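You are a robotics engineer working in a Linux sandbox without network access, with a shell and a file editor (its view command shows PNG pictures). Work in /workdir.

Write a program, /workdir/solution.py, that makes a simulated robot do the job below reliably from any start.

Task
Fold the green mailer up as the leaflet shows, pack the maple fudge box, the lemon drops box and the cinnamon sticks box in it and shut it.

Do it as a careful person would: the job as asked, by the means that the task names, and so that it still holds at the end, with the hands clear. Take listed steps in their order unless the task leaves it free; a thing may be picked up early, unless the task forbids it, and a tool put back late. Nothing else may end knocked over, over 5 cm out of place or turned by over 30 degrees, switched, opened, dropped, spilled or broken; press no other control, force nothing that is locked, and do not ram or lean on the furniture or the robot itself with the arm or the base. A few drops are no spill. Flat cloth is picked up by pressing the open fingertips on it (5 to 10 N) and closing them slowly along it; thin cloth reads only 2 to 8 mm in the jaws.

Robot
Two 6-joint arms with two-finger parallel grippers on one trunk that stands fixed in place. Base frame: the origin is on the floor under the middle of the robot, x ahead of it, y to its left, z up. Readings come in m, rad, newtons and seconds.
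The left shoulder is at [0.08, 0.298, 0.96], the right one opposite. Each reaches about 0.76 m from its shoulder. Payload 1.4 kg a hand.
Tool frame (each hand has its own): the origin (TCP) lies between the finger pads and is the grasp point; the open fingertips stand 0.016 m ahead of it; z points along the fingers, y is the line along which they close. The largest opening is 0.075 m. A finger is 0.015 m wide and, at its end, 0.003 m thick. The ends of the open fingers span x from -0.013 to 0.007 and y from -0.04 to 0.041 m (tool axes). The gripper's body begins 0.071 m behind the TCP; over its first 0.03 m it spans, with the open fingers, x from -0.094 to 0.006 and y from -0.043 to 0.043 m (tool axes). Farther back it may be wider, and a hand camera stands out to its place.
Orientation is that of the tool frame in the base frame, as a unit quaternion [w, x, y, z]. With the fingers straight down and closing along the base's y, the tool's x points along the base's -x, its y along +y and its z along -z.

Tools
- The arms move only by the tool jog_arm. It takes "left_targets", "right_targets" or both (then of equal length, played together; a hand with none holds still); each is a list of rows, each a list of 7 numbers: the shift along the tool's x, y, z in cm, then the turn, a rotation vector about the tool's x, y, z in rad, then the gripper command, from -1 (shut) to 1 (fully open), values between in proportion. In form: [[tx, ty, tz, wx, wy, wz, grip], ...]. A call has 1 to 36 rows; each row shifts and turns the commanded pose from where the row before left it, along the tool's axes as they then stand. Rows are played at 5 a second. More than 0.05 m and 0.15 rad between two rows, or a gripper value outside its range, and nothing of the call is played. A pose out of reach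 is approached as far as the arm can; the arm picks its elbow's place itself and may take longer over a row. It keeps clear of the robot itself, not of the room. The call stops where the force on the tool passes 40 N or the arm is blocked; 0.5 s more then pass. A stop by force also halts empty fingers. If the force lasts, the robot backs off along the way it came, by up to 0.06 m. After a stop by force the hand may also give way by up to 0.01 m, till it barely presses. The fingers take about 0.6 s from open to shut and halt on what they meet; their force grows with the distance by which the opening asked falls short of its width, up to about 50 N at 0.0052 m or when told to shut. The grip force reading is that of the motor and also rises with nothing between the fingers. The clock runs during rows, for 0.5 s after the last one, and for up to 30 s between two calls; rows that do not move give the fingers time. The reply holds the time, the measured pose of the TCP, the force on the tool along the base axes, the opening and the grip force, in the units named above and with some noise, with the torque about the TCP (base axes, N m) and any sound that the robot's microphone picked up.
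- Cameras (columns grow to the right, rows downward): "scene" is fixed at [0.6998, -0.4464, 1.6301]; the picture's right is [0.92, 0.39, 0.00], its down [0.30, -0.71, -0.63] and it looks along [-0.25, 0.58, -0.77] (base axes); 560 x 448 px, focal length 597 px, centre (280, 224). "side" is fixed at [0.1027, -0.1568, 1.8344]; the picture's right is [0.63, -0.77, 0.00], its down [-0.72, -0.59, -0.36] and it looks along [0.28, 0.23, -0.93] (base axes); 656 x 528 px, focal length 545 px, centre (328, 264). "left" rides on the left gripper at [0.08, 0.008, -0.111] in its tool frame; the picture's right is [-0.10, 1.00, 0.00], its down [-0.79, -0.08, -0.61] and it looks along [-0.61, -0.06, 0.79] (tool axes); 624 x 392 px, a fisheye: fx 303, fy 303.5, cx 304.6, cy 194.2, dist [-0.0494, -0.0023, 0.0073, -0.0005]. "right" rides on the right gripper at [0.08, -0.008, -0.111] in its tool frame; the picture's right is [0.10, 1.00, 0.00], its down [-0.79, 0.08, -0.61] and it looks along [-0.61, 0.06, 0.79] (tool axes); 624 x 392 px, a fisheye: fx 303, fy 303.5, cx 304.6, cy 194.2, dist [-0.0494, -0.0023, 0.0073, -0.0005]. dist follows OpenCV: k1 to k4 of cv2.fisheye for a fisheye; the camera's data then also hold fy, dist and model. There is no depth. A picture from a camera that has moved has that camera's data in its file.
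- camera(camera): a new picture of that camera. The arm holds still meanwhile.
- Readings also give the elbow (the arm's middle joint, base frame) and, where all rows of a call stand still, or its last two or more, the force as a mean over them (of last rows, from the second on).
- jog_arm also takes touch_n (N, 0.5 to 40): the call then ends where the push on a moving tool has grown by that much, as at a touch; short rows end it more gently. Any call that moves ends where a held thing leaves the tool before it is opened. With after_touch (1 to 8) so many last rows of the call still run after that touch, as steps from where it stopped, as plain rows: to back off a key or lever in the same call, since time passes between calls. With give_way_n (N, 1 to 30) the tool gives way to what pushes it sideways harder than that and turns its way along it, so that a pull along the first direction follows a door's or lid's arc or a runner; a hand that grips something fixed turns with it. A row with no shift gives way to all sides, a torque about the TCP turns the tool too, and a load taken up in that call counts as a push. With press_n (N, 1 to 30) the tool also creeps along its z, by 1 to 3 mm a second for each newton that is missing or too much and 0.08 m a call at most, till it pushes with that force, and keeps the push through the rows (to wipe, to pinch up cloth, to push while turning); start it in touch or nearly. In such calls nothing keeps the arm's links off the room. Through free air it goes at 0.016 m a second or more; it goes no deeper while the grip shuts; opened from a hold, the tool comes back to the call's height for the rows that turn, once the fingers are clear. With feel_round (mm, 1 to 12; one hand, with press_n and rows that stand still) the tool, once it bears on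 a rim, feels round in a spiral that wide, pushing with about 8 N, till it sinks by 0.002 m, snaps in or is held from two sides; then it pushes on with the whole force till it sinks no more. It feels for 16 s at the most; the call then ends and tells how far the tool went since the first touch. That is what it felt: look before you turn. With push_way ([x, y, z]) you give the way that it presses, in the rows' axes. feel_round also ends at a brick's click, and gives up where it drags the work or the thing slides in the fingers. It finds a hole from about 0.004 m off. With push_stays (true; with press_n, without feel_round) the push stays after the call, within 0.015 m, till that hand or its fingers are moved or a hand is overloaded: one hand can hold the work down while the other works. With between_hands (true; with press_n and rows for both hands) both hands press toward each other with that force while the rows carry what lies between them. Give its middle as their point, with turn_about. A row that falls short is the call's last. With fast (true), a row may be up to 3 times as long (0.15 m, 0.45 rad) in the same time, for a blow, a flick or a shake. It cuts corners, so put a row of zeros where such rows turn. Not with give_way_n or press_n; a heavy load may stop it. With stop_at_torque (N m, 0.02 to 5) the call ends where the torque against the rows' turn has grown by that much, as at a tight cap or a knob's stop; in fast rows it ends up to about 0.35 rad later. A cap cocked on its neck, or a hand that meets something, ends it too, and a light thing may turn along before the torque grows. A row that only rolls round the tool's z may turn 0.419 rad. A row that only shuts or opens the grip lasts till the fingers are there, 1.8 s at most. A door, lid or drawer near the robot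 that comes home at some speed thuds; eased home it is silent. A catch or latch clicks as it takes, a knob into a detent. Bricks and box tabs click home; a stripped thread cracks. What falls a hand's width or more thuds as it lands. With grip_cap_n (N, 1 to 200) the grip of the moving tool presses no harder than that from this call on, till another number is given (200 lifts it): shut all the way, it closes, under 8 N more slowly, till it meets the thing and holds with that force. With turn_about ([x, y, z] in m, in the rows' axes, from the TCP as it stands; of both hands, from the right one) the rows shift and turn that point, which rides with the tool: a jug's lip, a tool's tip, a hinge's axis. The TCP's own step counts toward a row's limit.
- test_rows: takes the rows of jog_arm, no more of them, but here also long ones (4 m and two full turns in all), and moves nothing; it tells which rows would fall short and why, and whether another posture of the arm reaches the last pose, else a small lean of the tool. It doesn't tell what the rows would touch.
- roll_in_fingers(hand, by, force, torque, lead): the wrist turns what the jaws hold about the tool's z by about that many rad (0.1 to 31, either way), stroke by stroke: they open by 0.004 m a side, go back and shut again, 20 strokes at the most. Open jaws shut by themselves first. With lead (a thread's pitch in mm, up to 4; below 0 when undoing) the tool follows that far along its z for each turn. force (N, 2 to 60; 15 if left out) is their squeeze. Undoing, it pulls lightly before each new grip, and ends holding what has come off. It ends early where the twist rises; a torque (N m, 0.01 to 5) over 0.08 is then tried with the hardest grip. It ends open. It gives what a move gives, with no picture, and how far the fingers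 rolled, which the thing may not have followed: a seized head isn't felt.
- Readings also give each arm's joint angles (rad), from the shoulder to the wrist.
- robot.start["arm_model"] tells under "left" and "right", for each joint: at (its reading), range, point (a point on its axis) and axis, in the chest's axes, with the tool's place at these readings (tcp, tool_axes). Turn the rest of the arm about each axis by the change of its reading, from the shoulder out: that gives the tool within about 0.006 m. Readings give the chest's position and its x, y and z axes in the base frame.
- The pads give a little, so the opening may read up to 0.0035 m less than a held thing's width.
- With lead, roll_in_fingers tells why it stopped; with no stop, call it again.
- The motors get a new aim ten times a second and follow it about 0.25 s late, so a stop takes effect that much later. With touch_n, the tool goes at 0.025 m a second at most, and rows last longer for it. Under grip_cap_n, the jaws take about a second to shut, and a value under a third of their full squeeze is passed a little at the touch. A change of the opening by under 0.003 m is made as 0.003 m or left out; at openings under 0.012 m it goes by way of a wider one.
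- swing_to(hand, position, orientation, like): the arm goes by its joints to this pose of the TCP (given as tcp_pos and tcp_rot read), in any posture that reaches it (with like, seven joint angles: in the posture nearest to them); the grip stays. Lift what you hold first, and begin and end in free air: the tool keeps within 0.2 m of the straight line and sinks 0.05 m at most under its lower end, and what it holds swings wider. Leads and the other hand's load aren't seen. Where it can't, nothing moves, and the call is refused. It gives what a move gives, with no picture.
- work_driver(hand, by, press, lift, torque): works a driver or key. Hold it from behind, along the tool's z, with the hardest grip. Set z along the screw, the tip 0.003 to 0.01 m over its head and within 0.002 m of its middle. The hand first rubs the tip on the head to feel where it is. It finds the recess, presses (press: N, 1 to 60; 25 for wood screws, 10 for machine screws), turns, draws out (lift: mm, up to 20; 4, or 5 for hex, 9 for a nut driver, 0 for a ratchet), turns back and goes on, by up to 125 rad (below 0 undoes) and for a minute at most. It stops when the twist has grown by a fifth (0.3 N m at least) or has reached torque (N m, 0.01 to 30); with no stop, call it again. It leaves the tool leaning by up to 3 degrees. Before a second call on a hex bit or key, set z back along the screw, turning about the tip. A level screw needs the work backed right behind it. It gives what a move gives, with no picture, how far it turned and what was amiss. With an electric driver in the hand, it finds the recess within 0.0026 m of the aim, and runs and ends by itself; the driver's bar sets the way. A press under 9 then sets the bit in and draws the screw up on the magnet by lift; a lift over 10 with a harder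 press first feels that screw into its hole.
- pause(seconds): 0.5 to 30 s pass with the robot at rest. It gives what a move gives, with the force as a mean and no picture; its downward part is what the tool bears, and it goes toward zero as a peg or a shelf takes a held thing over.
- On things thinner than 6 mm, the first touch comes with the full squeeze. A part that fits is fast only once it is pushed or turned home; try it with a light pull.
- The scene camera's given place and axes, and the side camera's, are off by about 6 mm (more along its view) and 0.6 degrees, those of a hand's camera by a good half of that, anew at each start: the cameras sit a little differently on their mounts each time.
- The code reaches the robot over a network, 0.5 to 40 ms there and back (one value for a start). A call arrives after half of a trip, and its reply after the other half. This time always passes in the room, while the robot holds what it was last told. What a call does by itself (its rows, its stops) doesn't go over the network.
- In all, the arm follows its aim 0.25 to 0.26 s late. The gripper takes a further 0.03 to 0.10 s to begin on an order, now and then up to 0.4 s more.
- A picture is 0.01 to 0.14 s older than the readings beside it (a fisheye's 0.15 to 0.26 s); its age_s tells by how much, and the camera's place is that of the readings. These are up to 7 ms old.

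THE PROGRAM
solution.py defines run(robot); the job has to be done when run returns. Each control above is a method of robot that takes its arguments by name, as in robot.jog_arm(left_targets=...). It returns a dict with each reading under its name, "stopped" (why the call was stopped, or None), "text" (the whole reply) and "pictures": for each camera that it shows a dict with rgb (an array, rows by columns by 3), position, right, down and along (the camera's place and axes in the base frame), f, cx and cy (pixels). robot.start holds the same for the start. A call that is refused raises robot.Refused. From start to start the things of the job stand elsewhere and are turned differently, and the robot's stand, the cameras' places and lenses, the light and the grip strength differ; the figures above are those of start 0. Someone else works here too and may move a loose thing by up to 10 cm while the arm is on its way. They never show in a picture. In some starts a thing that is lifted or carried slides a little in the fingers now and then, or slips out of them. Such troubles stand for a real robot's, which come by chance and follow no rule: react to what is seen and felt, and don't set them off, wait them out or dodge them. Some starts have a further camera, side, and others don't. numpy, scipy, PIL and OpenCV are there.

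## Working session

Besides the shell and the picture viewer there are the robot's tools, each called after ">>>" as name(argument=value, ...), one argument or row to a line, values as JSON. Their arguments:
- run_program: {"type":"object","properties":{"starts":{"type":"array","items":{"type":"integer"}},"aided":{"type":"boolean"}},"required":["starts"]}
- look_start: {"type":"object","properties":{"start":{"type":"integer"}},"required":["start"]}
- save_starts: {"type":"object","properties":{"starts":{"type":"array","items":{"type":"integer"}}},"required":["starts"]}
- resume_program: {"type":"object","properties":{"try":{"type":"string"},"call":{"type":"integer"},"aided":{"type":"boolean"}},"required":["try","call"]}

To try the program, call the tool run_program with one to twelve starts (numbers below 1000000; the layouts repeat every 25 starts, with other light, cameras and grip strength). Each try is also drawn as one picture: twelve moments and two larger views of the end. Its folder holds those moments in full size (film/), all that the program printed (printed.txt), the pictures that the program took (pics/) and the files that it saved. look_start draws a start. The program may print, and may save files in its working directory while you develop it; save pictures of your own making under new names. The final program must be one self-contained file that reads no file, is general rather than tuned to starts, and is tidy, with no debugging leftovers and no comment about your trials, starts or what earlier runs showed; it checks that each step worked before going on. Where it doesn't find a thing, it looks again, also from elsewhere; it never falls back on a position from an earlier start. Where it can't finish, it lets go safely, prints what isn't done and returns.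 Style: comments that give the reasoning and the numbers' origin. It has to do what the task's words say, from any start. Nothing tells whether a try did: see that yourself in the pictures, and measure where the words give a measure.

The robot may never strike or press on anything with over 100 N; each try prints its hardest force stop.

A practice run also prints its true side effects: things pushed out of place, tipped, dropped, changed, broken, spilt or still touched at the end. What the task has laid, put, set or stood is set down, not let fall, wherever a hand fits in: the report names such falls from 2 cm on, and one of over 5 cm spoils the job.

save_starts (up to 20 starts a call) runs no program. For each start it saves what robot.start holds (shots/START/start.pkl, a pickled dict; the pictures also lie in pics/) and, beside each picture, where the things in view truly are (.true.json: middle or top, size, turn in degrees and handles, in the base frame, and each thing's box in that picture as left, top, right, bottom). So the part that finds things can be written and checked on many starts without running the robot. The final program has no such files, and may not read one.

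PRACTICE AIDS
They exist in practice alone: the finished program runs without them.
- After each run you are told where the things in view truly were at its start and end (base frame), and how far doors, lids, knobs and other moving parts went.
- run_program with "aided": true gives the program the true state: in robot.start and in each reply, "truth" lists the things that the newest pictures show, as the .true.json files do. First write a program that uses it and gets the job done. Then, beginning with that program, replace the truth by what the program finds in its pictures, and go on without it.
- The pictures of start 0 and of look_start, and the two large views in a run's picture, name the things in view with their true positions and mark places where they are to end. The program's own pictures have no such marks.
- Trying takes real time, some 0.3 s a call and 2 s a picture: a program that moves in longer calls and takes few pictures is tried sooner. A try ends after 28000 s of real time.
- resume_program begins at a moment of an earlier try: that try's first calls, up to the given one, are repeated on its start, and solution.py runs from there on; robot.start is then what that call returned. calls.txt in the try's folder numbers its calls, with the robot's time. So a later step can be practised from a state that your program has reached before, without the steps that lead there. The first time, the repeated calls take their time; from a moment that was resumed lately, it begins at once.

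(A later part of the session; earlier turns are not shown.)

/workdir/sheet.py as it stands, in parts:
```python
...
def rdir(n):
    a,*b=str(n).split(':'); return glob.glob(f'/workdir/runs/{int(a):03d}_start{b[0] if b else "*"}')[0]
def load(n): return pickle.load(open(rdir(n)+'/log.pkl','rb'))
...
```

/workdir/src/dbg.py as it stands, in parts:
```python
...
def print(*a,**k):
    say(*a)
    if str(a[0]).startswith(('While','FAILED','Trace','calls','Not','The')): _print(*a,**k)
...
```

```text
truly, at the start (base frame, m): green mailer middle [0.319, 0.226, 0.751], turned -78.0 degrees; maple fudge box middle [0.546, -0.133, 0.774], turned -45.0 degrees; green mailer inside top [0.323, 0.227, 0.753], turned -78.0 degrees; lemon drops box middle [0.608, -0.071, 0.774], turned -45.0 degrees; cinnamon sticks box middle [0.67, -0.008, 0.774], turned -45.0 degrees; green mailer back wall middle [0.409, 0.245, 0.751], turned to -0.0 degrees (shut 90.0, open 0.0); green mailer front wall middle [0.229, 0.207, 0.751], turned to 0.0 degrees (shut 90.0, open 0.0); green mailer right outer wall middle [0.346, 0.1, 0.751], turned to -0.0 degrees (shut 90.0, open 0.0); green mailer right back ear middle [0.432, 0.133, 0.751], turned to 0.0 degrees (shut 90.0, open 0.0); green mailer right front ear middle [0.255, 0.094, 0.751], turned to -0.0 degrees (shut 90.0, open 0.0); green mailer right wall top middle [0.354, 0.062, 0.751], turned to 0.0 degrees (shut 90.0, open 0.0); green mailer left outer wall middle [0.292, 0.352, 0.751], turned to -0.0 degrees (shut 90.0, open 0.0); green mailer left back ear middle [0.383, 0.358, 0.751], turned to 0.0 degrees (shut 90.0, open 0.0); green mailer left front ear middle [0.206, 0.32, 0.751], turned to -0.0 degrees (shut 90.0, open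 0.0); green mailer lid middle [0.497, 0.264, 0.751], turned to -0.0 degrees (shut 90.0, open 0.0); green mailer right inner wall middle [0.362, 0.025, 0.751], turned to 0.0 degrees (shut 90.0, open 0.0)
truly, at the end (base frame, m): green mailer middle [0.35, 0.073, 0.751], turned -68.0 degrees; green mailer left wall top middle [0.317, 0.157, 0.823], turned to 82.0 degrees (shut 90.0, open 0.0)
truly, parts that move: green mailer back wall turns from 90 (shut) to 0 (open) degrees: -0 at the start, -0.3 to 93 on the way, 90.9 at the end; green mailer front wall turns from 90 (shut) to 0 (open) degrees: 0 at the start, 0 to 161 on the way, 89.3 at the end; green mailer right outer wall turns from 90 (shut) to 0 (open) degrees: -0 at the start, -5.8 to 90.4 on the way, 89.7 at the end; green mailer right back ear turns from 90 (shut) to 0 (open) degrees: 0 at the start, -72.5 to 153.5 on the way, 89.5 at the end; green mailer right front ear turns from 90 (shut) to 0 (open) degrees: -0 at the start, -72.5 to 155.8 on the way, 89.5 at the end; green mailer right wall top turns from 90 (shut) to 0 (open) degrees: 0 at the start, -5.7 to 85.8 on the way, 78.1 at the end; green mailer left outer wall turns from 90 (shut) to 0 (open) degrees: -0 at the start, -4 to 90.4 on the way, 89.7 at the end; green mailer left back ear turns from 90 (shut) to 0 (open) degrees: 0 at the start, -72.5 to 140.7 on the way, 89.5 at the end
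While packing the lemon drops box: it is not in the jaws.
While putting the lemon drops box back: it is not in the jaws.
While packing the cinnamon sticks box: it is not where it was.
The END
calls 1203 wall 1687 cpu 138

start 81: the program ran to its end; ended at 1631 s after 1188 calls; force stops 0; side effects: none; picture: runs/073_start81/film.png
truly, at the start (base frame, m): green mailer middle [0.353, 0.23, 0.751], turned -42.0 degrees; maple fudge box middle [0.581, -0.098, 0.774], turned -45.0 degrees; green mailer inside top [0.356, 0.233, 0.753], turned -42.0 degrees; lemon drops box middle [0.643, -0.035, 0.774], turned -45.0 degrees; cinnamon sticks box middle [0.706, 0.027, 0.774], turned -45.0 degrees; green mailer front wall middle [0.292, 0.162, 0.751], turned to 0.0 degrees (shut 90.0, open 0.0); green mailer left outer wall middle [0.258, 0.317, 0.751], turned to -0.0 degrees (shut 90.0, open 0.0); green mailer left front ear middle [0.207, 0.241, 0.751], turned to -0.0 degrees (shut 90.0, open 0.0); green mailer back wall middle [0.415, 0.298, 0.751], turned to -0.0 degrees (shut 90.0, open 0.0); green mailer left wall top middle [0.229, 0.343, 0.751], turned to 0.0 degrees (shut 90.0, open 0.0); green mailer left back ear middle [0.329, 0.375, 0.751], turned to 0.0 degrees (shut 90.0, open 0.0); green mailer left inner wall middle [0.201, 0.369, 0.751], turned to 0.0 degrees (shut 90.0, open 0.0); green mailer right outer wall middle [0.449, 0.143, 0.751], turned to -0.0 degrees (shut 90.0, open 0.0); green mailer right front ear middle [0.378, 0.086, 0.751], turned to -0.0 degrees (shut 90.0, open 0.0); green mailer right back ear middle [0.499, 0.22, 0.751], turned to 0.0 degrees (shut 90.0, open 0.0); green mailer lid middle [0.476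, 0.365, 0.751], turned to -0.0 degrees (shut 90.0, open 0.0)
truly, at the end (base frame, m): green mailer middle [0.32, 0.216, 0.751], turned -86.0 degrees; green mailer inside top [0.324, 0.216, 0.753], turned -86.0 degrees; green mailer left wall top middle [0.315, 0.306, 0.823], turned to 79.7 degrees (shut 90.0, open 0.0); green mailer left front ear middle [0.283, 0.304, 0.786], turned to 89.5 degrees (shut 90.0, open 0.0); green mailer left outer wall middle [0.314, 0.309, 0.787], turned to 89.7 degrees (shut 90.0, open 0.0); green mailer left lid wing middle [0.317, 0.297, 0.794], turned to 91.7 degrees (shut 90.0, open 0.0); green mailer left inner wall middle [0.315, 0.302, 0.789], turned to 99.6 degrees (shut 90.0, open 0.0); green mailer lid middle [0.321, 0.216, 0.82], turned to 91.5 degrees (shut 90.0, open 0.0); green mailer front wall middle [0.263, 0.212, 0.787], turned to 89.4 degrees (shut 90.0, open 0.0); green mailer tuck flap middle [0.266, 0.212, 0.786], turned to 88.1 degrees (shut 90.0, open 0.0); green mailer back wall middle [0.376, 0.219, 0.787], turned to 90.9 degrees (shut 90.0, open 0.0)
truly, parts that move: green mailer front wall turns from 90 (shut) to 0 (open) degrees: 0 at the start, 0 to 152.5 on the way, 89.4 at the end; green mailer left outer wall turns from 90 (shut) to 0 (open) degrees: -0 at the start, -7.6 to 90.4 on the way, 89.7 at the end; green mailer left front ear turns from 90 (shut) to 0 (open) degrees: -0 at the start, -44.5 to 147.2 on the way, 89.5 at the end; green mailer back wall turns from 90 (shut) to 0 (open) degrees: -0 at the start, -0.6 to 99.7 on the way, 90.9 at the end; green mailer left wall top turns from 90 (shut) to 0 (open) degrees: 0 at the start, -5.9 to 93 on the way, 79.7 at the end; green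 mailer left back ear turns from 90 (shut) to 0 (open) degrees: 0 at the start, -62.1 to 146.6 on the way, 89.5 at the end; green mailer left inner wall turns from 90 (shut) to 0 (open) degrees: 0 at the start, 0 to 112 on the way, 99.6 at the end; green mailer right outer wall turns from 90 (shut) to 0 (open) degrees: -0 at the start, -3.1 to 90.4 on the way, 89.7 at the end
The END
calls 1188 wall 1596 cpu 134

start 85: the program ran to its end; ended at 1442 s after 1042 calls; force stops 1, the hardest at 40 N; side effects: none; picture: runs/073_start85/film.png
truly, at the start (base frame, m): green mailer middle [0.303, 0.209, 0.751], turned -48.0 degrees; maple fudge box middle [0.546, -0.133, 0.774], turned -45.0 degrees; green mailer inside top [0.306, 0.211, 0.753], turned -48.0 degrees; lemon drops box middle [0.608, -0.071, 0.774], turned -45.0 degrees; cinnamon sticks box middle [0.67, -0.009, 0.774], turned -45.0 degrees; green mailer right front ear middle [0.313, 0.063, 0.751], turned to -0.0 degrees (shut 90.0, open 0.0); green mailer front wall middle [0.235, 0.148, 0.751], turned to 0.0 degrees (shut 90.0, open 0.0); green mailer right inner wall middle [0.441, 0.055, 0.751], turned to 0.0 degrees (shut 90.0, open 0.0); green mailer right wall top middle [0.415, 0.084, 0.751], turned to 0.0 degrees (shut 90.0, open 0.0); green mailer right outer wall middle [0.389, 0.113, 0.751], turned to -0.0 degrees (shut 90.0, open 0.0); green mailer back wall middle [0.372, 0.27, 0.751], turned to -0.0 degrees (shut 90.0, open 0.0); green mailer left front ear middle [0.159, 0.234, 0.751], turned to -0.0 degrees (shut 90.0, open 0.0); green mailer left outer wall middle [0.217, 0.305, 0.751], turned to -0.0 degrees (shut 90.0, open 0.0); green mailer right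 back ear middle [0.448, 0.184, 0.751], turned to 0.0 degrees (shut 90.0, open 0.0); green mailer left back ear middle [0.294, 0.355, 0.751], turned to 0.0 degrees (shut 90.0, open 0.0); green mailer left wall top middle [0.191, 0.334, 0.751], turned to 0.0 degrees (shut 90.0, open 0.0)
truly, at the end (base frame, m): green mailer middle [0.325, 0.125, 0.751], turned -38.0 degrees; maple fudge box middle [0.327, 0.121, 0.761], turned 141.0 degrees; green mailer inside top [0.327, 0.128, 0.753], turned -38.0 degrees; lemon drops box middle [0.326, 0.125, 0.777], turned -38.0 degrees; cinnamon sticks box middle [0.67, -0.009, 0.774], turned -45.0 degrees; green mailer left lid wing middle [0.294, 0.261, 0.868], turned to 0.9 degrees (shut 90.0, open 0.0); green mailer tuck flap middle [0.41, 0.233, 0.939], turned to 0.0 degrees (shut 90.0, open 0.0); green mailer lid middle [0.38, 0.195, 0.868], turned to -33.6 degrees (shut 90.0, open 0.0); green mailer left wall top middle [0.254, 0.181, 0.823], turned to 80.3 degrees (shut 90.0, open 0.0); green mailer left inner wall middle [0.257, 0.179, 0.789], turned to 99.0 degrees (shut 90.0, open 0.0)
truly, parts that move: green mailer right front ear turns from 90 (shut) to 0 (open) degrees: -0 at the start, -73.7 to 152.9 on the way, 89.5 at the end; green mailer front wall turns from 90 (shut) to 0 (open) degrees: 0 at the start, 0 to 161.4 on the way, 89.1 at the end; green mailer right inner wall turns from 90 (shut) to 0 (open) degrees: 0 at the start, 0 to 109.2 on the way, 99.5 at the end; green mailer right wall top turns from 90 (shut) to 0 (open) degrees: 0 at the start, -5.8 to 98 on the way, 79.8 at the end; green mailer right outer wall turns from 90 (shut) to 0 (open) degrees: -0 at the start, -3.1 to 90.5 on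 the way, 89.7 at the end; green mailer back wall turns from 90 (shut) to 0 (open) degrees: -0 at the start, -0.3 to 104.2 on the way, 89.1 at the end; green mailer left front ear turns from 90 (shut) to 0 (open) degrees: -0 at the start, -73.7 to 148.5 on the way, 89.5 at the end; green mailer left outer wall turns from 90 (shut) to 0 (open) degrees: -0 at the start, -6.4 to 90.4 on the way, 89.7 at the end
While folding the inner L: the edge has slipped out of the pinch.
While folding the back: the edge has slipped out of the pinch.
While folding the back: the edge has slipped out of the pinch.
While packing the cinnamon sticks box: it is not where it was.
While packing the cinnamon sticks box: it is not where it was.
While packing the cinnamon sticks box: it is not where it was.
While packing the cinnamon sticks box: it is not where it was.
While packing the cinnamon sticks box: it is not where it was.
While packing the cinnamon sticks box: it is not where it was.
While packing the cinnamon sticks box: it is not where it was.
While packing the cinnamon sticks box: it is not where it was.
While packing the cinnamon sticks box: it is not where it was.
While packing the cinnamon sticks box: it is not where it was.
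FAILED the cinnamon sticks box is not in the mailer
calls 1042 wall 1418 cpu 102

start 87: the program ran to its end; ended at 1278 s after 938 calls; force stops 1, the hardest at 40 N; side effects: none; picture: runs/073_start87/film.png
truly, at the start (base frame, m): green mailer middle [0.345, 0.248, 0.751], turned -46.0 degrees; maple fudge box middle [0.581, -0.098, 0.774], turned -45.0 degrees; green mailer inside top [0.347, 0.251, 0.753], turned -46.0 degrees; lemon drops box middle [0.643, -0.035, 0.774], turned -45.0 degrees; cinnamon sticks box middle [0.706, 0.027, 0.774], turned -45.0 degrees; green mailer front wall middle [0.279, 0.184, 0.751], turned to 0.0 degrees (shut 90.0, open 0.0); green mailer left outer wall middle [0.255, 0.34, 0.751], turned to -0.0 degrees (shut 90.0, open 0.0); green mailer left front ear middle [0.199, 0.267, 0.751], turned to -0.0 degrees (shut 90.0, open 0.0); green mailer back wall middle [0.411, 0.312, 0.751], turned to -0.0 degrees (shut 90.0, open 0.0); green mailer left wall top middle [0.227, 0.368, 0.751], turned to 0.0 degrees (shut 90.0, open 0.0); green mailer left back ear middle [0.329, 0.393, 0.751], turned to 0.0 degrees (shut 90.0, open 0.0); green mailer left inner wall middle [0.201, 0.395, 0.751], turned to 0.0 degrees (shut 90.0, open 0.0); green mailer right front ear middle [0.36, 0.102, 0.751], turned to -0.0 degrees (shut 90.0, open 0.0); green mailer right outer wall middle [0.435, 0.155, 0.751], turned to -0.0 degrees (shut 90.0, open 0.0); green mailer right back ear middle [0.49, 0.228, 0.751], turned to 0.0 degrees (shut 90.0, open 0.0); green mailer lid middle [0.475, 0.375, 0.751], turned to -0.0 degrees (shut 90.0, open 0.0)
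truly, at the end (base frame, m): green mailer middle [0.361, 0.215, 0.751], turned -61.0 degrees; maple fudge box middle [0.568, -0.081, 0.774], turned -62.0 degrees; green mailer inside top [0.364, 0.216, 0.753], turned -61.0 degrees; lemon drops box middle [0.644, -0.036, 0.774], turned -45.0 degrees; cinnamon sticks box middle [0.706, 0.027, 0.774], turned -45.0 degrees; green mailer left lid wing middle [0.385, 0.352, 0.868], turned to 0.8 degrees (shut 90.0, open 0.0); green mailer left wall top middle [0.317, 0.293, 0.823], turned to 82.2 degrees (shut 90.0, open 0.0); green mailer tuck flap middle [0.481, 0.281, 0.939], turned to 0.1 degrees (shut 90.0, open 0.0); green mailer left outer wall middle [0.315, 0.296, 0.787], turned to 89.7 degrees (shut 90.0, open 0.0); green mailer left inner wall middle [0.319, 0.29, 0.788], turned to 97.1 degrees (shut 90.0, open 0.0); green mailer lid middle [0.438, 0.257, 0.868], turned to -33.7 degrees (shut 90.0, open 0.0); green mailer back wall middle [0.411, 0.242, 0.787], turned to 89.2 degrees (shut 90.0, open 0.0); green mailer front wall middle [0.311, 0.187, 0.787], turned to 90.0 degrees (shut 90.0, open 0.0)
truly, parts that move: green mailer front wall turns from 90 (shut) to 0 (open) degrees: 0 at the start, 0 to 157.8 on the way, 90 at the end; green mailer left outer wall turns from 90 (shut) to 0 (open) degrees: -0 at the start, -3.3 to 90.4 on the way, 89.7 at the end; green mailer left front ear turns from 90 (shut) to 0 (open) degrees: -0 at the start, -62.9 to 148.8 on the way, 89.5 at the end; green mailer back wall turns from 90 (shut) to 0 (open) degrees: -0 at the start, -0.1 to 95.6 on the way, 89.2 at the end; green mailer left wall top turns from 90 (shut) to 0 (open) degrees: 0 at the start, -5.9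 to 97.9 on the way, 82.2 at the end; green mailer left back ear turns from 90 (shut) to 0 (open) degrees: 0 at the start, -75.4 to 147.4 on the way, 89.5 at the end; green mailer left inner wall turns from 90 (shut) to 0 (open) degrees: 0 at the start, 0 to 113 on the way, 97.1 at the end; green mailer right front ear turns from 90 (shut) to 0 (open) degrees: -0 at the start, -62.9 to 159.3 on the way, 89.5 at the end
While packing the maple fudge box: the right arm was stopped on its way.
While putting the maple fudge box back: it is not in the jaws.
While packing the maple fudge box: it is not where it was.
While packing the maple fudge box: it is not where it was.
While packing the maple fudge box: it is not where it was.
While packing the maple fudge box: it is not where it was.
While packing the maple fudge box: it is not where it was.
While packing the maple fudge box: it is not where it was.
While packing the maple fudge box: it is not where it was.
While packing the maple fudge box: it is not where it was.
While packing the maple fudge box: it is not where it was.
FAILED the maple fudge box is not in the mailer
calls 938 wall 1280 cpu 95

start 91: the program ran to its end; ended at 1806 s after 1286 calls; force stops 0; side effects: none; picture: runs/073_start91/film.png
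truly, at the start (base frame, m): green mailer middle [0.317, 0.299, 0.751], turned -65.0 degrees; maple fudge box middle [0.546, -0.062, 0.774], turned -45.0 degrees; green mailer inside top [0.32, 0.3, 0.753], turned -65.0 degrees; lemon drops box middle [0.608, 0.0, 0.774], turned -45.0 degrees; cinnamon sticks box middle [0.67, 0.062, 0.774], turned -45.0 degrees; green mailer back wall middle [0.4, 0.338, 0.751], turned to -0.0 degrees (shut 90.0, open 0.0); green mailer front wall middle [0.234, 0.26, 0.751], turned to 0.0 degrees (shut 90.0, open 0.0); green mailer right outer wall middle [0.371, 0.182, 0.751], turned to -0.0 degrees (shut 90.0, open 0.0); green mailer right back ear middle [0.448, 0.233, 0.751], turned to 0.0 degrees (shut 90.0, open 0.0); green mailer left back ear middle [0.35, 0.441, 0.751], turned to 0.0 degrees (shut 90.0, open 0.0); green mailer left outer wall middle [0.262, 0.415, 0.751], turned to -0.0 degrees (shut 90.0, open 0.0); green mailer lid middle [0.482, 0.376, 0.751], turned to -0.0 degrees (shut 90.0, open 0.0); green mailer right front ear middle [0.284, 0.156, 0.751], turned to -0.0 degrees (shut 90.0, open 0.0); green mailer right wall top middle [0.388, 0.147, 0.751], turned to 0.0 degrees (shut 90.0, open 0.0); green mailer left front ear middle [0.186, 0.364, 0.751], turned to -0.0 degrees (shut 90.0, open 0.0); green mailer left wall top middle [0.246, 0.451, 0.751], turned to 0.0 degrees (shut 90.0, open 0.0)
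truly, at the end (base frame, m): green mailer inside top [0.341, 0.217, 0.753], turned -83.0 degrees; green mailer left wall top middle [0.326, 0.306, 0.823], turned to 81.1 degrees (shut 90.0, open 0.0); green mailer left front ear middle [0.295, 0.302, 0.786], turned to 89.5 degrees (shut 90.0, open 0.0); green mailer left outer wall middle [0.326, 0.309, 0.787], turned to 89.7 degrees (shut 90.0, open 0.0); green mailer left inner wall middle [0.327, 0.302, 0.789], turned to 98.3 degrees (shut 90.0, open 0.0); green mailer left lid wing middle [0.33, 0.294, 0.794], turned to 98.1 degrees (shut 90.0, open 0.0); green mailer lid middle [0.338, 0.217, 0.82], turned to 91.5 degrees (shut 90.0, open 0.0); green mailer front wall middle [0.281, 0.209, 0.787], turned to 89.3 degrees (shut 90.0, open 0.0); green mailer tuck flap middle [0.284, 0.21, 0.786], turned to 88.1 degrees (shut 90.0, open 0.0); green mailer back wall middle [0.393, 0.223, 0.787], turned to 90.9 degrees (shut 90.0, open 0.0)
truly, parts that move: green mailer back wall turns from 90 (shut) to 0 (open) degrees: -0 at the start, -0.2 to 96.2 on the way, 90.9 at the end; green mailer front wall turns from 90 (shut) to 0 (open) degrees: 0 at the start, 0 to 161.3 on the way, 89.3 at the end; green mailer right outer wall turns from 90 (shut) to 0 (open) degrees: -0 at the start, -4.6 to 90.4 on the way, 89.7 at the end; green mailer right back ear turns from 90 (shut) to 0 (open) degrees: 0 at the start, -71.4 to 157.7 on the way, 89.5 at the end; green mailer left back ear turns from 90 (shut) to 0 (open) degrees: 0 at the start, -71.4 to 145.7 on the way, 89.5 at the end; green mailer left outer wall turns from 90 (shut) to 0 (open) degrees: -0 at the start, -2.2 to 90.4 on the way, 89.7 at the end;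 green mailer lid turns from 90 (shut) to 0 (open) degrees: -0 at the start, -66.5 to 91.5 on the way, 91.5 at the end; green mailer right front ear turns from 90 (shut) to 0 (open) degrees: -0 at the start, -73.3 to 154.8 on the way, 89.5 at the end
The END
calls 1286 wall 1903 cpu 250
```

```bash
cd /workdir; cat nn.sh; sh nn.sh 73:79 B2 Br 150 | cut -c1-210
```

```text
# nn.sh run:start fromCKPT toCKPT [maxlines]  (arc lines dropped unless A=1)
D=$(python -c "from sheet import rdir;print(rdir('$1'))")
awk -v a="CKPT $2 " -v b="CKPT $3 " 'index($0,a)==1{f=1} index($0,b)==1{f=0} f' $D/notes.txt | { if [ -z "$A" ]; then grep -v " arc: "; else cat; fi; } | cut -c1-175 | head -${4:-200}
CKPT B2 call 736 clock 998.5 wall 975
--- outer R roll_strip right 5
   look 740 right 1  [2 2 1] [-2 3 0] 
table 0.0007
  792 shut: off [-5 2 1] w 20.4 F [2 -2 0] Ft [3 -2 1] topR=96 moved [-3 4 0]
  796 shut: off [-6 0 0] w 20.2 F [2 0 -2] topR=92 innerR=72 moved [-3 3 0]
  800 shut: off [-5 -2 0] w 19.6 F [4 -3 -2] topR=90 innerR=75 moved [-2 3 -1]
  804 shut: off [-5 0 1] w 19.2 F [4 0 -1]  moved [-2 3 0]
  809 shut: off [-2 -2 -1] w 16.7 F [1 0 -4] Ft [2 -1 3] topR=80 innerR=89 moved [-1 3 0]
  814 shut: off [-2 -3 -1] w 16.2 F [1 -1 -3] innerR=91 moved [-1 3 0]
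  819 shut: off [-1 -3 -2] w 15.5 F [2 -2 -5] Ft [1 0 3] topR=76 innerR=95 moved [-1 3 0]
  824 shut: off [-1 -3 -2] w 16.0 F [1 0 -3] Ft [2 -3 3] topR=78 innerR=92 moved [-1 3 0]
While folding the outer R: the inner wall has not gone home.
   835 see0 384/423 ['outer R 90'] [-2 2 0]  | topR=72 innerR=102
--- outer R roll_strip right 10
   look 838 right 1  [-1 1 1] [-2 2 0] 
  lag right 17 [-0.02 0.01 0.01 0.02 -0.03 0.02]
Stopped: stopped in row 2 (right hand): the held thing left the tool; the comma
  lag left 31 [-0.01 0.05 0.02 0.03 -0.02 -0.03]
Stopped: stopped in row 1 (right hand): the held thing left the tool; the comma
  865 shut: off [9 -2 -2] w 13.3 F [-5 -4 0]  moved [7 -1 -2]
  869 shut: off [11 -2 -3] w 13.4 F [0 -5 1]  moved [10 -3 -2]
  873 shut: off [12 -1 -2] w 13.9 F [3 -5 1]  moved [11 -4 -3]
  877 shut: off [12 -1 -3] w 14.1 F [3 -4 0]  moved [12 -6 -3]
  882 shut: off [12 -1 -3] w 14.4 F [2 -1 0] innerR=101 moved [12 -6 -3]
  887 shut: off [12 -1 -3] w 14.4 F [2 1 0]  moved [13 -7 -3]
  892 shut: off [13 -1 -3] rot [0 -3 -1] w 14.1 F [3 -3 1]  moved [13 -7 -3]
  897 shut: off [12 -1 -2] w 14.4 F [4 -4 0] topR=73 moved [13 -7 -3]
While folding the outer R: the inner wall has not gone home.
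   908 see0 362/533 ?? ['outer R 105'] [-2 4 0] outerR:51>105 innerR:62>101 | lid~-41 wingR=-5 outerR=51 topR=49 innerR=62
   911 see1 425/555 ?? ['outer R 52'] [-2 2 1] innerR:62>112 | 
   914 see2 349/478 ?? ['outer R 104'] [-3 4 0] outerR:51>104 innerR:62>101 | 
--- outer R roll_strip right 10
   look 917 right 1 NO MATCH [0 0 0] [-3 4 0] outerR:51>104 innerR:62>101
   look 919 right 3 NO MATCH [0 0 0] [-3 4 0] outerR:51>104 innerR:62>101
  944 shut: off [2 2 2] w 6.7 F [-12 4 1] feR=89 outerR=2 topR=121 innerR=37 moved [0 8 2]
  lag right 74 [0 0.17 0.08 -0.14 -0.1 0.01]
Stopped: stopped in row 1 (right hand): the force on the tool passed its limit 
  953 down21 clicks 0 g 29.2: off [-2 2 1] w 7.6 F [-1 0 5] front=91 feR=92 beR=92 outerR=4 topR=118 innerR=41 moved [0 8 2]
  957 shut: off [10 3 -2] w 6.2 F [-10 2 0] Ft [5 -3 5] feR=88 beR=89 outerR=-0 topR=111 innerR=52 moved [9 10 2]
  lag right 55 [0.02 0.14 0.06 -0.13 -0.02 -0.03]
Stopped: stopped in row 1 (right hand): the force on the tool passed its limit 
  967 down24 clicks 0 g 24.7: off [5 3 -10] w 8.0 F [-1 0 6] feR=92 beR=92 topR=114 innerR=54 moved [8 9 1]
  971 shut: off [8 3 -2] w 7.1 F [-9 0 -1] Ft [4 -1 4] feR=89 beR=89 topR=117 innerR=47 moved [8 9 1]
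  lag right 62 [0 0.16 0.07 -0.16 -0.07 -0.03]
Stopped: stopped in row 1 (right hand): the force on the tool passed its limit 
  982 down27 clicks 0 g 25.3: off [2 2 -10] w 8.3 F [-1 -1 5] feR=93 beR=93 innerR=52 moved [6 9 1]
   989 see0 345/466 ?? ['outer R 91'] [-4 4 0] outerR:19>91 innerR:13>101 | beR=89 outerR=19 topR=77 innerR=13
   992 see1 338/468 ?? ['outer R 98'] [-5 3 0] innerR:12>101 | outerR~17
   995 see2 347/487 ?? ['outer R 96'] [-5 3 0] innerR:12>101 | 
```

```bash
cd /workdir && sh nn.sh 73:85 C2 D 40 | cut -c1-200; echo; sh nn.sh 73:87 C0 C1 45 | cut -c1-200; cat src/f_things.py | sed -n '1,90p'
```

```text
CKPT C2 call 921 clock 1280.1 wall 1284
--- cinnamon sticks left 1 True
     aim 0.11 [11.9 -4.3] 1.0
While packing the cinnamon sticks box: it is not where it was.
   928 see0 300/354 [] [2 0 0]  | 
   locate cinnamon sticks 0.03 2.88
     933 cinnamon sticks False true [350.9 109.7 16] -6 tilt 0 err [6 -1]
--- cinnamon sticks left 1 True
     aim 0.07 [12.4 -5.3] 1.9
While packing the cinnamon sticks box: it is not where it was.
   940 see0 300/349 [] [2 0 0]  | 
   locate cinnamon sticks 0.03 2.84
     945 cinnamon sticks False true [350.8 110.3 16] -6 tilt 0 err [6 1]
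--- cinnamon sticks left 2 True
     aim 0.04 [-4.1 9.7] 0.7
While packing the cinnamon sticks box: it is not where it was.
   952 see0 301/350 [] [2 0 0]  | 
   locate cinnamon sticks 0.03 2.88
     957 cinnamon sticks False true [350.9 109.8 16] -6 tilt 0 err [6 -1]
--- cinnamon sticks left 2 True
     aim 0.07 [10.9 -6.8] -1.0
While packing the cinnamon sticks box: it is not where it was.
   964 see0 297/352 [] [3 -1 0]  | 
   locate cinnamon sticks 0.03 2.85
     969 cinnamon sticks False true [350.7 109.8 16] -6 tilt 0 err [6 1]
--- cinnamon sticks left 2 True
     aim 0.05 [-4.1 9.7] 0.7
While packing the cinnamon sticks box: it is not where it was.
   976 see0 301/351 [] [2 0 0]  | 
   locate cinnamon sticks 0.03 2.86
     981 cinnamon sticks False true [350.9 110 16] -6 tilt 0 err [6 -1]
--- cinnamon sticks left 2 True
     aim 0.11 [-7.1 11.2] 1.0
While packing the cinnamon sticks box: it is not where it was.
   988 see0 262/322 [] [3 0 0]  | 
   locate cinnamon sticks 0.03 2.85
     993 cinnamon sticks False true [350.7 110.1 16] -6 tilt 0 err [6 1]
--- cinnamon sticks left 2 True
     aim 0.04 [-8.6 11.2] -1.0
While packing the cinnamon sticks box: it is not where it was.

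CKPT C0 call 804 clock 1107.5 wall 1139
--- maple fudge right 5 False
     aim 0.73 [-4 12.2] 1.0
  813 touch: off [3 10 -6] w 74.6 F [1 -5 11] Ft [-23 -87 7]  moved [13 9 -1]
    height -1
  817 shut: off [0 -1 -3] w 51.8 F [3 10 1] Ft [-27 -100 7]  moved [13 9 -1]
  lag right 181 [0.02 0.04 0.25 -0.12 0.44 -2.9]
Stopped: stopped in row 7 (right hand): the held thing left the tool; the comma
While packing the maple fudge box: the right arm was stopped on its way.
While putting the maple fudge box back: it is not in the jaws.
   823 see0 295/318 [] [-14 7 1] innerL:97>101 | 
   locate maple fudge 0.03 1.32
     828 maple fudge False true [372.9 37.5 16] -2 tilt 0 err [-7 13]
--- maple fudge left 4 False
     aim 0.57 [-96.9 -26.4] 17.1
While packing the maple fudge box: it is not where it was.
   836 see0 268/281 [] [-14 7 1] innerL:97>101 | 
   locate maple fudge 0.03 1.66
     841 maple fudge False true [372.9 38.1 16] -2 tilt 0 err [-7 9]
--- maple fudge left 4 False
     aim 0.54 [-98.9 -50.9] 17.2
While packing the maple fudge box: it is not where it was.
   848 see0 267/284 [] [-14 7 2]  | 
   locate maple fudge 0.03 1.67
     853 maple fudge False true [372.7 37.8 16] -2 tilt 0 err [-5 9]
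--- maple fudge left 4 False
     aim 0.47 [-98.9 -35.4] 4.0
While packing the maple fudge box: it is not where it was.
   860 see0 263/282 [] [-14 7 1] innerL:97>101 | 
   locate maple fudge 0.03 1.65
     865 maple fudge False true [372.8 37.7 16] -2 tilt 0 err [-5 9]
--- maple fudge left 4 False
     aim 0.57 [-96.9 -24.4] 18.0
While packing the maple fudge box: it is not where it was.
   872 see0 263/281 [] [-14 7 2] innerL:97>101 | 
   locate maple fudge 0.03 1.62
     877 maple fudge False true [372.8 37.7 16] -2 tilt 0 err [-5 9]
--- maple fudge left 4 False
     aim 0.57 [-91.9 -29.9] 17.4
While packing the maple fudge box: it is not where it was.
   884 see0 266/283 [] [-14 7 2]  | 
   locate maple fudge 0.03 1.65
     889 maple fudge False true [372.8 37.7 16] -2 tilt 0 err [-7 9]
--- maple fudge left 4 False
     aim 0.59 [-96.4 -26.9] 17.4


# ------------------------------------------------- finding things on the table
def sweep(views, images, model, weights, centre, reach, cell, yaws, room=None):
    """Lays a model's points at every place of a grid, and sums the images' weighted values there. Gives the best sum and its place."""
    n, m = int(reach / cell), int(np.linalg.norm(model[:, :2], axis=1).max() / cell) + 1
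    grid = centre[:2] + cell * np.mgrid[-n - m:n + m + 1, -n - m:n + m + 1].transpose(1, 2, 0)
    heights, level = np.unique(np.round(model[:, 2] / cell) * cell if np.ptp(model[:, 2]) > 0.02 else model[:, 2], return_inverse=True)
    layers = [sum(view.values(image, np.dstack([grid, np.full(grid.shape[:2], z)])) for view, image in zip(views, images)) for z in heights]
    off_table = 0 if room is None else room.inland(np.dstack([grid, 0 * grid[..., 0]])[m:-m, m:-m]) < 0.01
    best = -np.inf, None
    for yaw in yaws:
        cells = m + np.round(model @ turn(yaw * Z).T / cell).astype(int)
        sums = sum(w * layers[k][i:i + 2 * n + 1, j:j + 2 * n + 1] for w, k, (i, j, _) in zip(weights, level, cells)) - 9 * off_table
        i, j = np.unravel_index(sums.argmax(), sums.shape)
        if sums[i, j] > best[0]:
            best = sums[i, j], np.r_[grid[m + i, m + j], yaw]
    return best


def search(views, images, model, weights, centre, reach, cell, yaws, room=None):
    _, place = sweep(views, images, model, weights, centre, reach, cell, yaws, room)
    return sweep(views, images, model, weights, place, 1.5 * cell, cell / 3, place[2] + (yaws[1] - yaws[0]) * np.linspace(-1, 1, 9))


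def contrast(inside, outside):
    """A model that scores 1 for each view in which an image is 1 at some points and -1 at others."""
    return np.vstack([inside, outside]), np.r_[np.full(len(inside), 0.5 / len(inside)), np.full(len(outside), -0.5 / len(outside))]


def outline(length, width, z, step=0.01):
    """Points round a rectangle, and the way outward at each."""
    parts = [(np.c_[np.linspace(-a, a, 2 + int(2 * a / step)), np.full(2 + int(2 * a / step), b)][1:-1] @ turn(k * np.pi / 2 * Z)[:2], k)
             for k, (a, b) in enumerate([(length / 2, width / 2), (width / 2, length / 2)] * 2)]
    return np.vstack([p for p, _ in parts]) + z * Z, np.vstack([0 * p + turn(k * np.pi / 2 * Z)[1] for p, k in parts])


def find_mailer(views, mailer, reach, yaws):
    """Wherever it stands, all of the card must look green."""
    own = mailer.placed()
    model = np.vstack([(0.85 * panel.corners + 0.15 * panel.middle) @ own.frames[name][0].T + own.frames[name][1] for name, panel in PANELS.items()])
    images = [np.clip((view.green - 0.15) / 0.1, -1, 1) for view in views]
    weights = np.full(len(model), 1 / len(model))
    if not own.state[6:].round(1).any():    # round a flat blank, nothing is green
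        ring = np.unique(np.round((RIM[::3, 2:5] + 0.025 * RIM[::3, 8:11]) / 0.01), axis=0) * 0.01 + TABLE * Z
        model, weights = contrast(model, ring[own.gap(ring, PANELS) > 0.015])
    return search(views, images, model, weights, mailer.place, reach, 0.012, yaws)


# The leaflet is 0.42 by 0.3 m and leans back on a stand. It is known by its three rows of green drawings.
LEAFLET_LEAN = turn(-29.3 * DEG * X)


def leaflet_block(place):
    return np.r_[place[:2], TABLE], axes_of(place) @ LEAFLET_LEAN, np.array([-0.222, -0.008, -0.1]), np.array([0.222, 0.12, 0.31])


def find_leaflet(views, mailer):
    drawings = [[x + dx, 0, z] for x in (-137, -3, 133) for z in (48, 134, 217) for dx in (-12, 12)]
    paper = [[x, 0, z] for x in (-200, -70, 65, 200) for z in (48, 134, 217)] + [[x, 0, 275] for x in (-137, -3, 133)]
    model = contrast(*(np.array(points) / 1000 @ LEAFLET_LEAN.T + TABLE * Z for points in (drawings, paper)))
    images = [np.where(view.green > 0.08, 1 - view.covered(mailer), -1.0 * (np.abs(view.tint) < 0.13)) for view in views]
    return search(views, images, *model, mailer.place, 0.55, 0.015, np.arange(-180, 180, 6) * DEG)


BOARD = (0.15, 0.26, 0.016)    # that the boxes lie on
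ON_BOARD = TABLE + BOARD[2]


def find_board(views, near):
    """It is lighter than the table."""
    images = [np.clip(4 * np.log((view.light + 10) / 135), -1.5, 1.5) for view in views]
    rim, out = outline(*BOARD[:2], ON_BOARD)
    return search(views, images, *contrast(rim - 0.006 * out, rim + 0.008 * out), near, 0.13, 0.006, np.arange(0, 180, 4) * DEG)


def find_table_edges(views, mailer, yaw, width=1.05):
    """The table's front, left and right edge, each as a point and the way onto the table."""
    images = [view.like(0.25 + 0.17j, 0.15) for view in views]    # its dark wood
    right, back, _ = turn(yaw * Z).T

    def sharpness(feet, way, along, first, last):
        lines = feet[:, None] + np.linspace(first, last, 50)[:, None] * along
        return sum(np.mean(view.values(image, lines + 0.008 * way) - view.values(image, lines - 0.008 * way), 1) / 2 for view, image in zip(views, images))
    depths = ((mailer.rims() - mailer.origin) @ back).min() - np.arange(0, 0.12, 0.003)
    scores = sharpness(mailer.origin + depths[:, None] * back, back, right, -0.3, 0.4)
    depth = depths[scores.argmax() if scores.max() > 0.25 else 0]    # where no edge shows, the table may end right at the blank
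    middles = mailer.origin + np.arange(-0.28, 0.28, 0.003)[:, None] * right
    middle = middles[np.argmax(sum(sharpness(middles - width / 2 * way, way, back, depth, depth + 0.55) for way in (right, -right)))]
    return [(mailer.origin + depth * back, back), *((middle - (width / 2 - 0.02) * way, way) for way in (right, -right))]
```

```bash
cd /workdir && sed -n '90,130p' src/f_things.py; sed -n '1,40p' src/i_pack.py; cat sheet.py; python - <<'E'
from sheet import *
for r,ns in (('73:85',range(921,940)),('73:87',range(804,835))):
    L=load(r)
    print(r,type(L),len(L),L[0].keys() if isinstance(L[0],dict) else '')
import os; print(sorted(os.listdir(rdir('73:85')+'/pics'))[-40:])
E
```

```text
    return [(mailer.origin + depth * back, back), *((middle - (width / 2 - 0.02) * way, way) for way in (right, -right))]


def box_image(view, box):
    """The boxes' colours are fuller than any wood's (0.65 against 0.4), and their hues tell them apart."""
    full = (view.tint.real + view.tint.imag - 0.54) / 0.13
    return np.minimum(full, 5 - np.abs(np.angle(view.tint) / DEG - box.hue) / 4).clip(-1, 1)


def find_box(views, box, near, reach, bottoms, room=None):
    """By its colour, which must end at its outline; the floor beside the table may be as orange as a box. Gives score and place."""
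    images = [cv2.morphologyEx(box_image(view, box), cv2.MORPH_CLOSE, np.ones((5, 5))) for view in views]    # closes the lettering
    inside = np.array(list(itertools.product(np.linspace(-0.9, 0.9, 11), np.linspace(-0.8, 0.8, 5), [0]))) * box.half
    model, weights = contrast(inside, outline(box.length + 0.018, box.width + 0.018, 0)[0])
    return max((search(views, images, model + (z + 0.7 * BOX_HEIGHT) * Z, weights, near, reach, 0.006, np.arange(0, 180, 8) * DEG, room)
                for z in bottoms), key=lambda found: found[0])


def fit_box(view, box, place):
    """Moves the outlines of the box's faces onto the edge of its colour. Gives the contrast there, and the place.

    At a low angle, the window's glare turns the top white; the sides that show then keep their colour."""
    image, eye = box_image(view, box), (view.eye - np.r_[place[:2], box.bottom]) @ axes_of(place)
    faces = [(BOX_HEIGHT * Z, np.eye(3), box.length, box.width)]
    for way, length in ((X, box.width), (-X, box.width), (Y, box.length), (-Y, box.length)):
        if (eye - way * box.half) @ way > 0.015:
            faces.append((way * box.half + BOX_HEIGHT / 2 * Z, np.array([np.cross(Z, way), Z, way]), length, BOX_HEIGHT))
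    rim, out = np.hstack([np.array(outline(*size, 0, 0.003)) @ axes + [[middle], [0 * Z]] for middle, axes, *size in faces])
    moves, best = np.array(list(itertools.product(range(-3, 4), range(-3, 4), range(-2, 3)))) * [1, 1, 10], 0
    for gap in (0.005, 0.003, 0.0015):
        places = place + gap * moves
        inner, outer = (view.sample(image, view.project(to_room(places[:, None], rim + s * gap * out + box.bottom * Z))) for s in (-1, 1))
        scores = (view.shows(to_room(places[:, None], rim + box.bottom * Z)) * np.maximum(inner - outer, 0)).sum(1) * 0.003 / (box.length + box.width) / 4
        place = places[np.argmax(scores - 0.002 * np.abs(moves / [1, 1, 5]).sum(1))]
        best = max(best, scores.max())
    return best, place


# ----------------------------------------------------------------- packing
# The three boxes, in the task's order (length, width, m). They only fit as a stack.
BOXES = {'maple fudge': (0.115, 0.052, 47), 'lemon drops': (0.100, 0.054, 80), 'cinnamon sticks': (0.108, 0.045, 7)}
BOX_HEIGHT = 0.016
STACK_AT = np.array([0, -0.002, 0])    # a little to the front, so that the hand clears the lid
GRIP_HEIGHT = 0.006    # of the fingertips over a box's underside; any lower, and the hand meets the mailer's walls
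TABLE_FRICTION, DRAG_PRESS = 0.45, 7    # card on the table, measured by dragging; a lighter press (N) is lost in the joints' friction


def box_grips():
    """Grips across a box's width, as orientations, tool points (the middle of its underside) and costs."""
    options, along = family(Y, range(-60, 61, 5), [0]), np.array([0, -12, 12, -22, 22, -32, 32]) / 1000
    options, along = np.repeat(options, len(along), 0), np.tile(along, len(options))
    lowest = finger_points(0 * options[:, 0], options, 0)[..., 2].min(-1)
    tcp = along[:, None] * X + (GRIP_HEIGHT - lowest)[:, None] * Z
    return options, -np.einsum('nji,nj->ni', options, tcp), 0.1 * np.abs(along) + 0.00004 * from_upright(options)


GRIPS = box_grips()


class Box:
    def __init__(self, name):
        self.name, (self.length, self.width, self.hue) = name, BOXES[name]
        self.place, self.bottom, self.packed = None, None, False
        self.half = np.array([self.length, self.width, 0]) / 2
        self.points = np.array([self.half * [x, y, 0] + z * Z for x in (-1, -0.5, 0, 0.5, 1) for y in (-1, 1) for z in (0, BOX_HEIGHT)])

    def block(self):
        return np.r_[self.place[:2], self.bottom], axes_of(self.place), -self.half, self.half + BOX_HEIGHT * Z


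def set_job(bottom):
    """Taking a box from a level top, or putting it there."""
    low = Step(bottom * Z, FULL_OPEN, None, ('table',))
    return Job([low.but(point=low.point + 0.05 * Z), low], *GRIPS)


import pickle,sys,numpy as np,cv2,glob
def rdir(n):
    a,*b=str(n).split(':'); return glob.glob(f'/workdir/runs/{int(a):03d}_start{b[0] if b else "*"}')[0]
def load(n): return pickle.load(open(rdir(n)+'/log.pkl','rb'))
def sheet(ims,cols,out,w=624,h=392):
    ims=[cv2.resize(i,(w,h),interpolation=cv2.INTER_AREA) if i.shape[:2]!=(h,w) else i for i in ims]
    ims+=[np.zeros_like(ims[0])]*(-len(ims)%cols)
    cv2.imwrite(out,np.vstack([np.hstack(ims[r:r+cols]) for r in range(0,len(ims),cols)])[...,::-1])
if __name__=='__main__':
    L=[l for l in load(sys.argv[1]) if l['pic'] is not None]; print([(k,l['kw']['camera']) for k,l in enumerate(L)])
    idx=list(map(int,sys.argv[2:])) or range(len(L))
    sheet([cv2.putText(L[i]['pic']['rgb'].copy(),f"{i}:{L[i]['n']}",(4,20),0,0.6,(255,255,0),2) for i in idx],3 if len(idx)>4 else 2,'v/s.png')
73:85 <class 'list'> 1042 dict_keys(['call', 'n', 'kw', 'r', 'truth', 'fresh', 'pic', 'text'])
73:87 <class 'list'> 938 dict_keys(['call', 'n', 'kw', 'r', 'truth', 'fresh', 'pic', 'text'])
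['968_left.json', '968_left.png', '969_scene.json', '969_scene.png', '970_side.json', '970_side.png', '973_left.json', '973_left.png', '974_scene.json', '974_scene.png', '975_side.json', '975_side.png', '977_left.json', '977_left.png', '980_left.json', '980_left.png', '981_scene.json', '981_scene.png', '982_side.json', '982_side.png', '985_left.json', '985_left.png', '986_scene.json', '986_scene.png', '987_side.json', '987_side.png', '989_left.json', '989_left.png', '992_left.json', '992_left.png', '993_scene.json', '993_scene.png', '994_side.json', '994_side.png', '997_left.json', '997_left.png', '998_scene.json', '998_scene.png', '999_side.json', '999_side.png']
```

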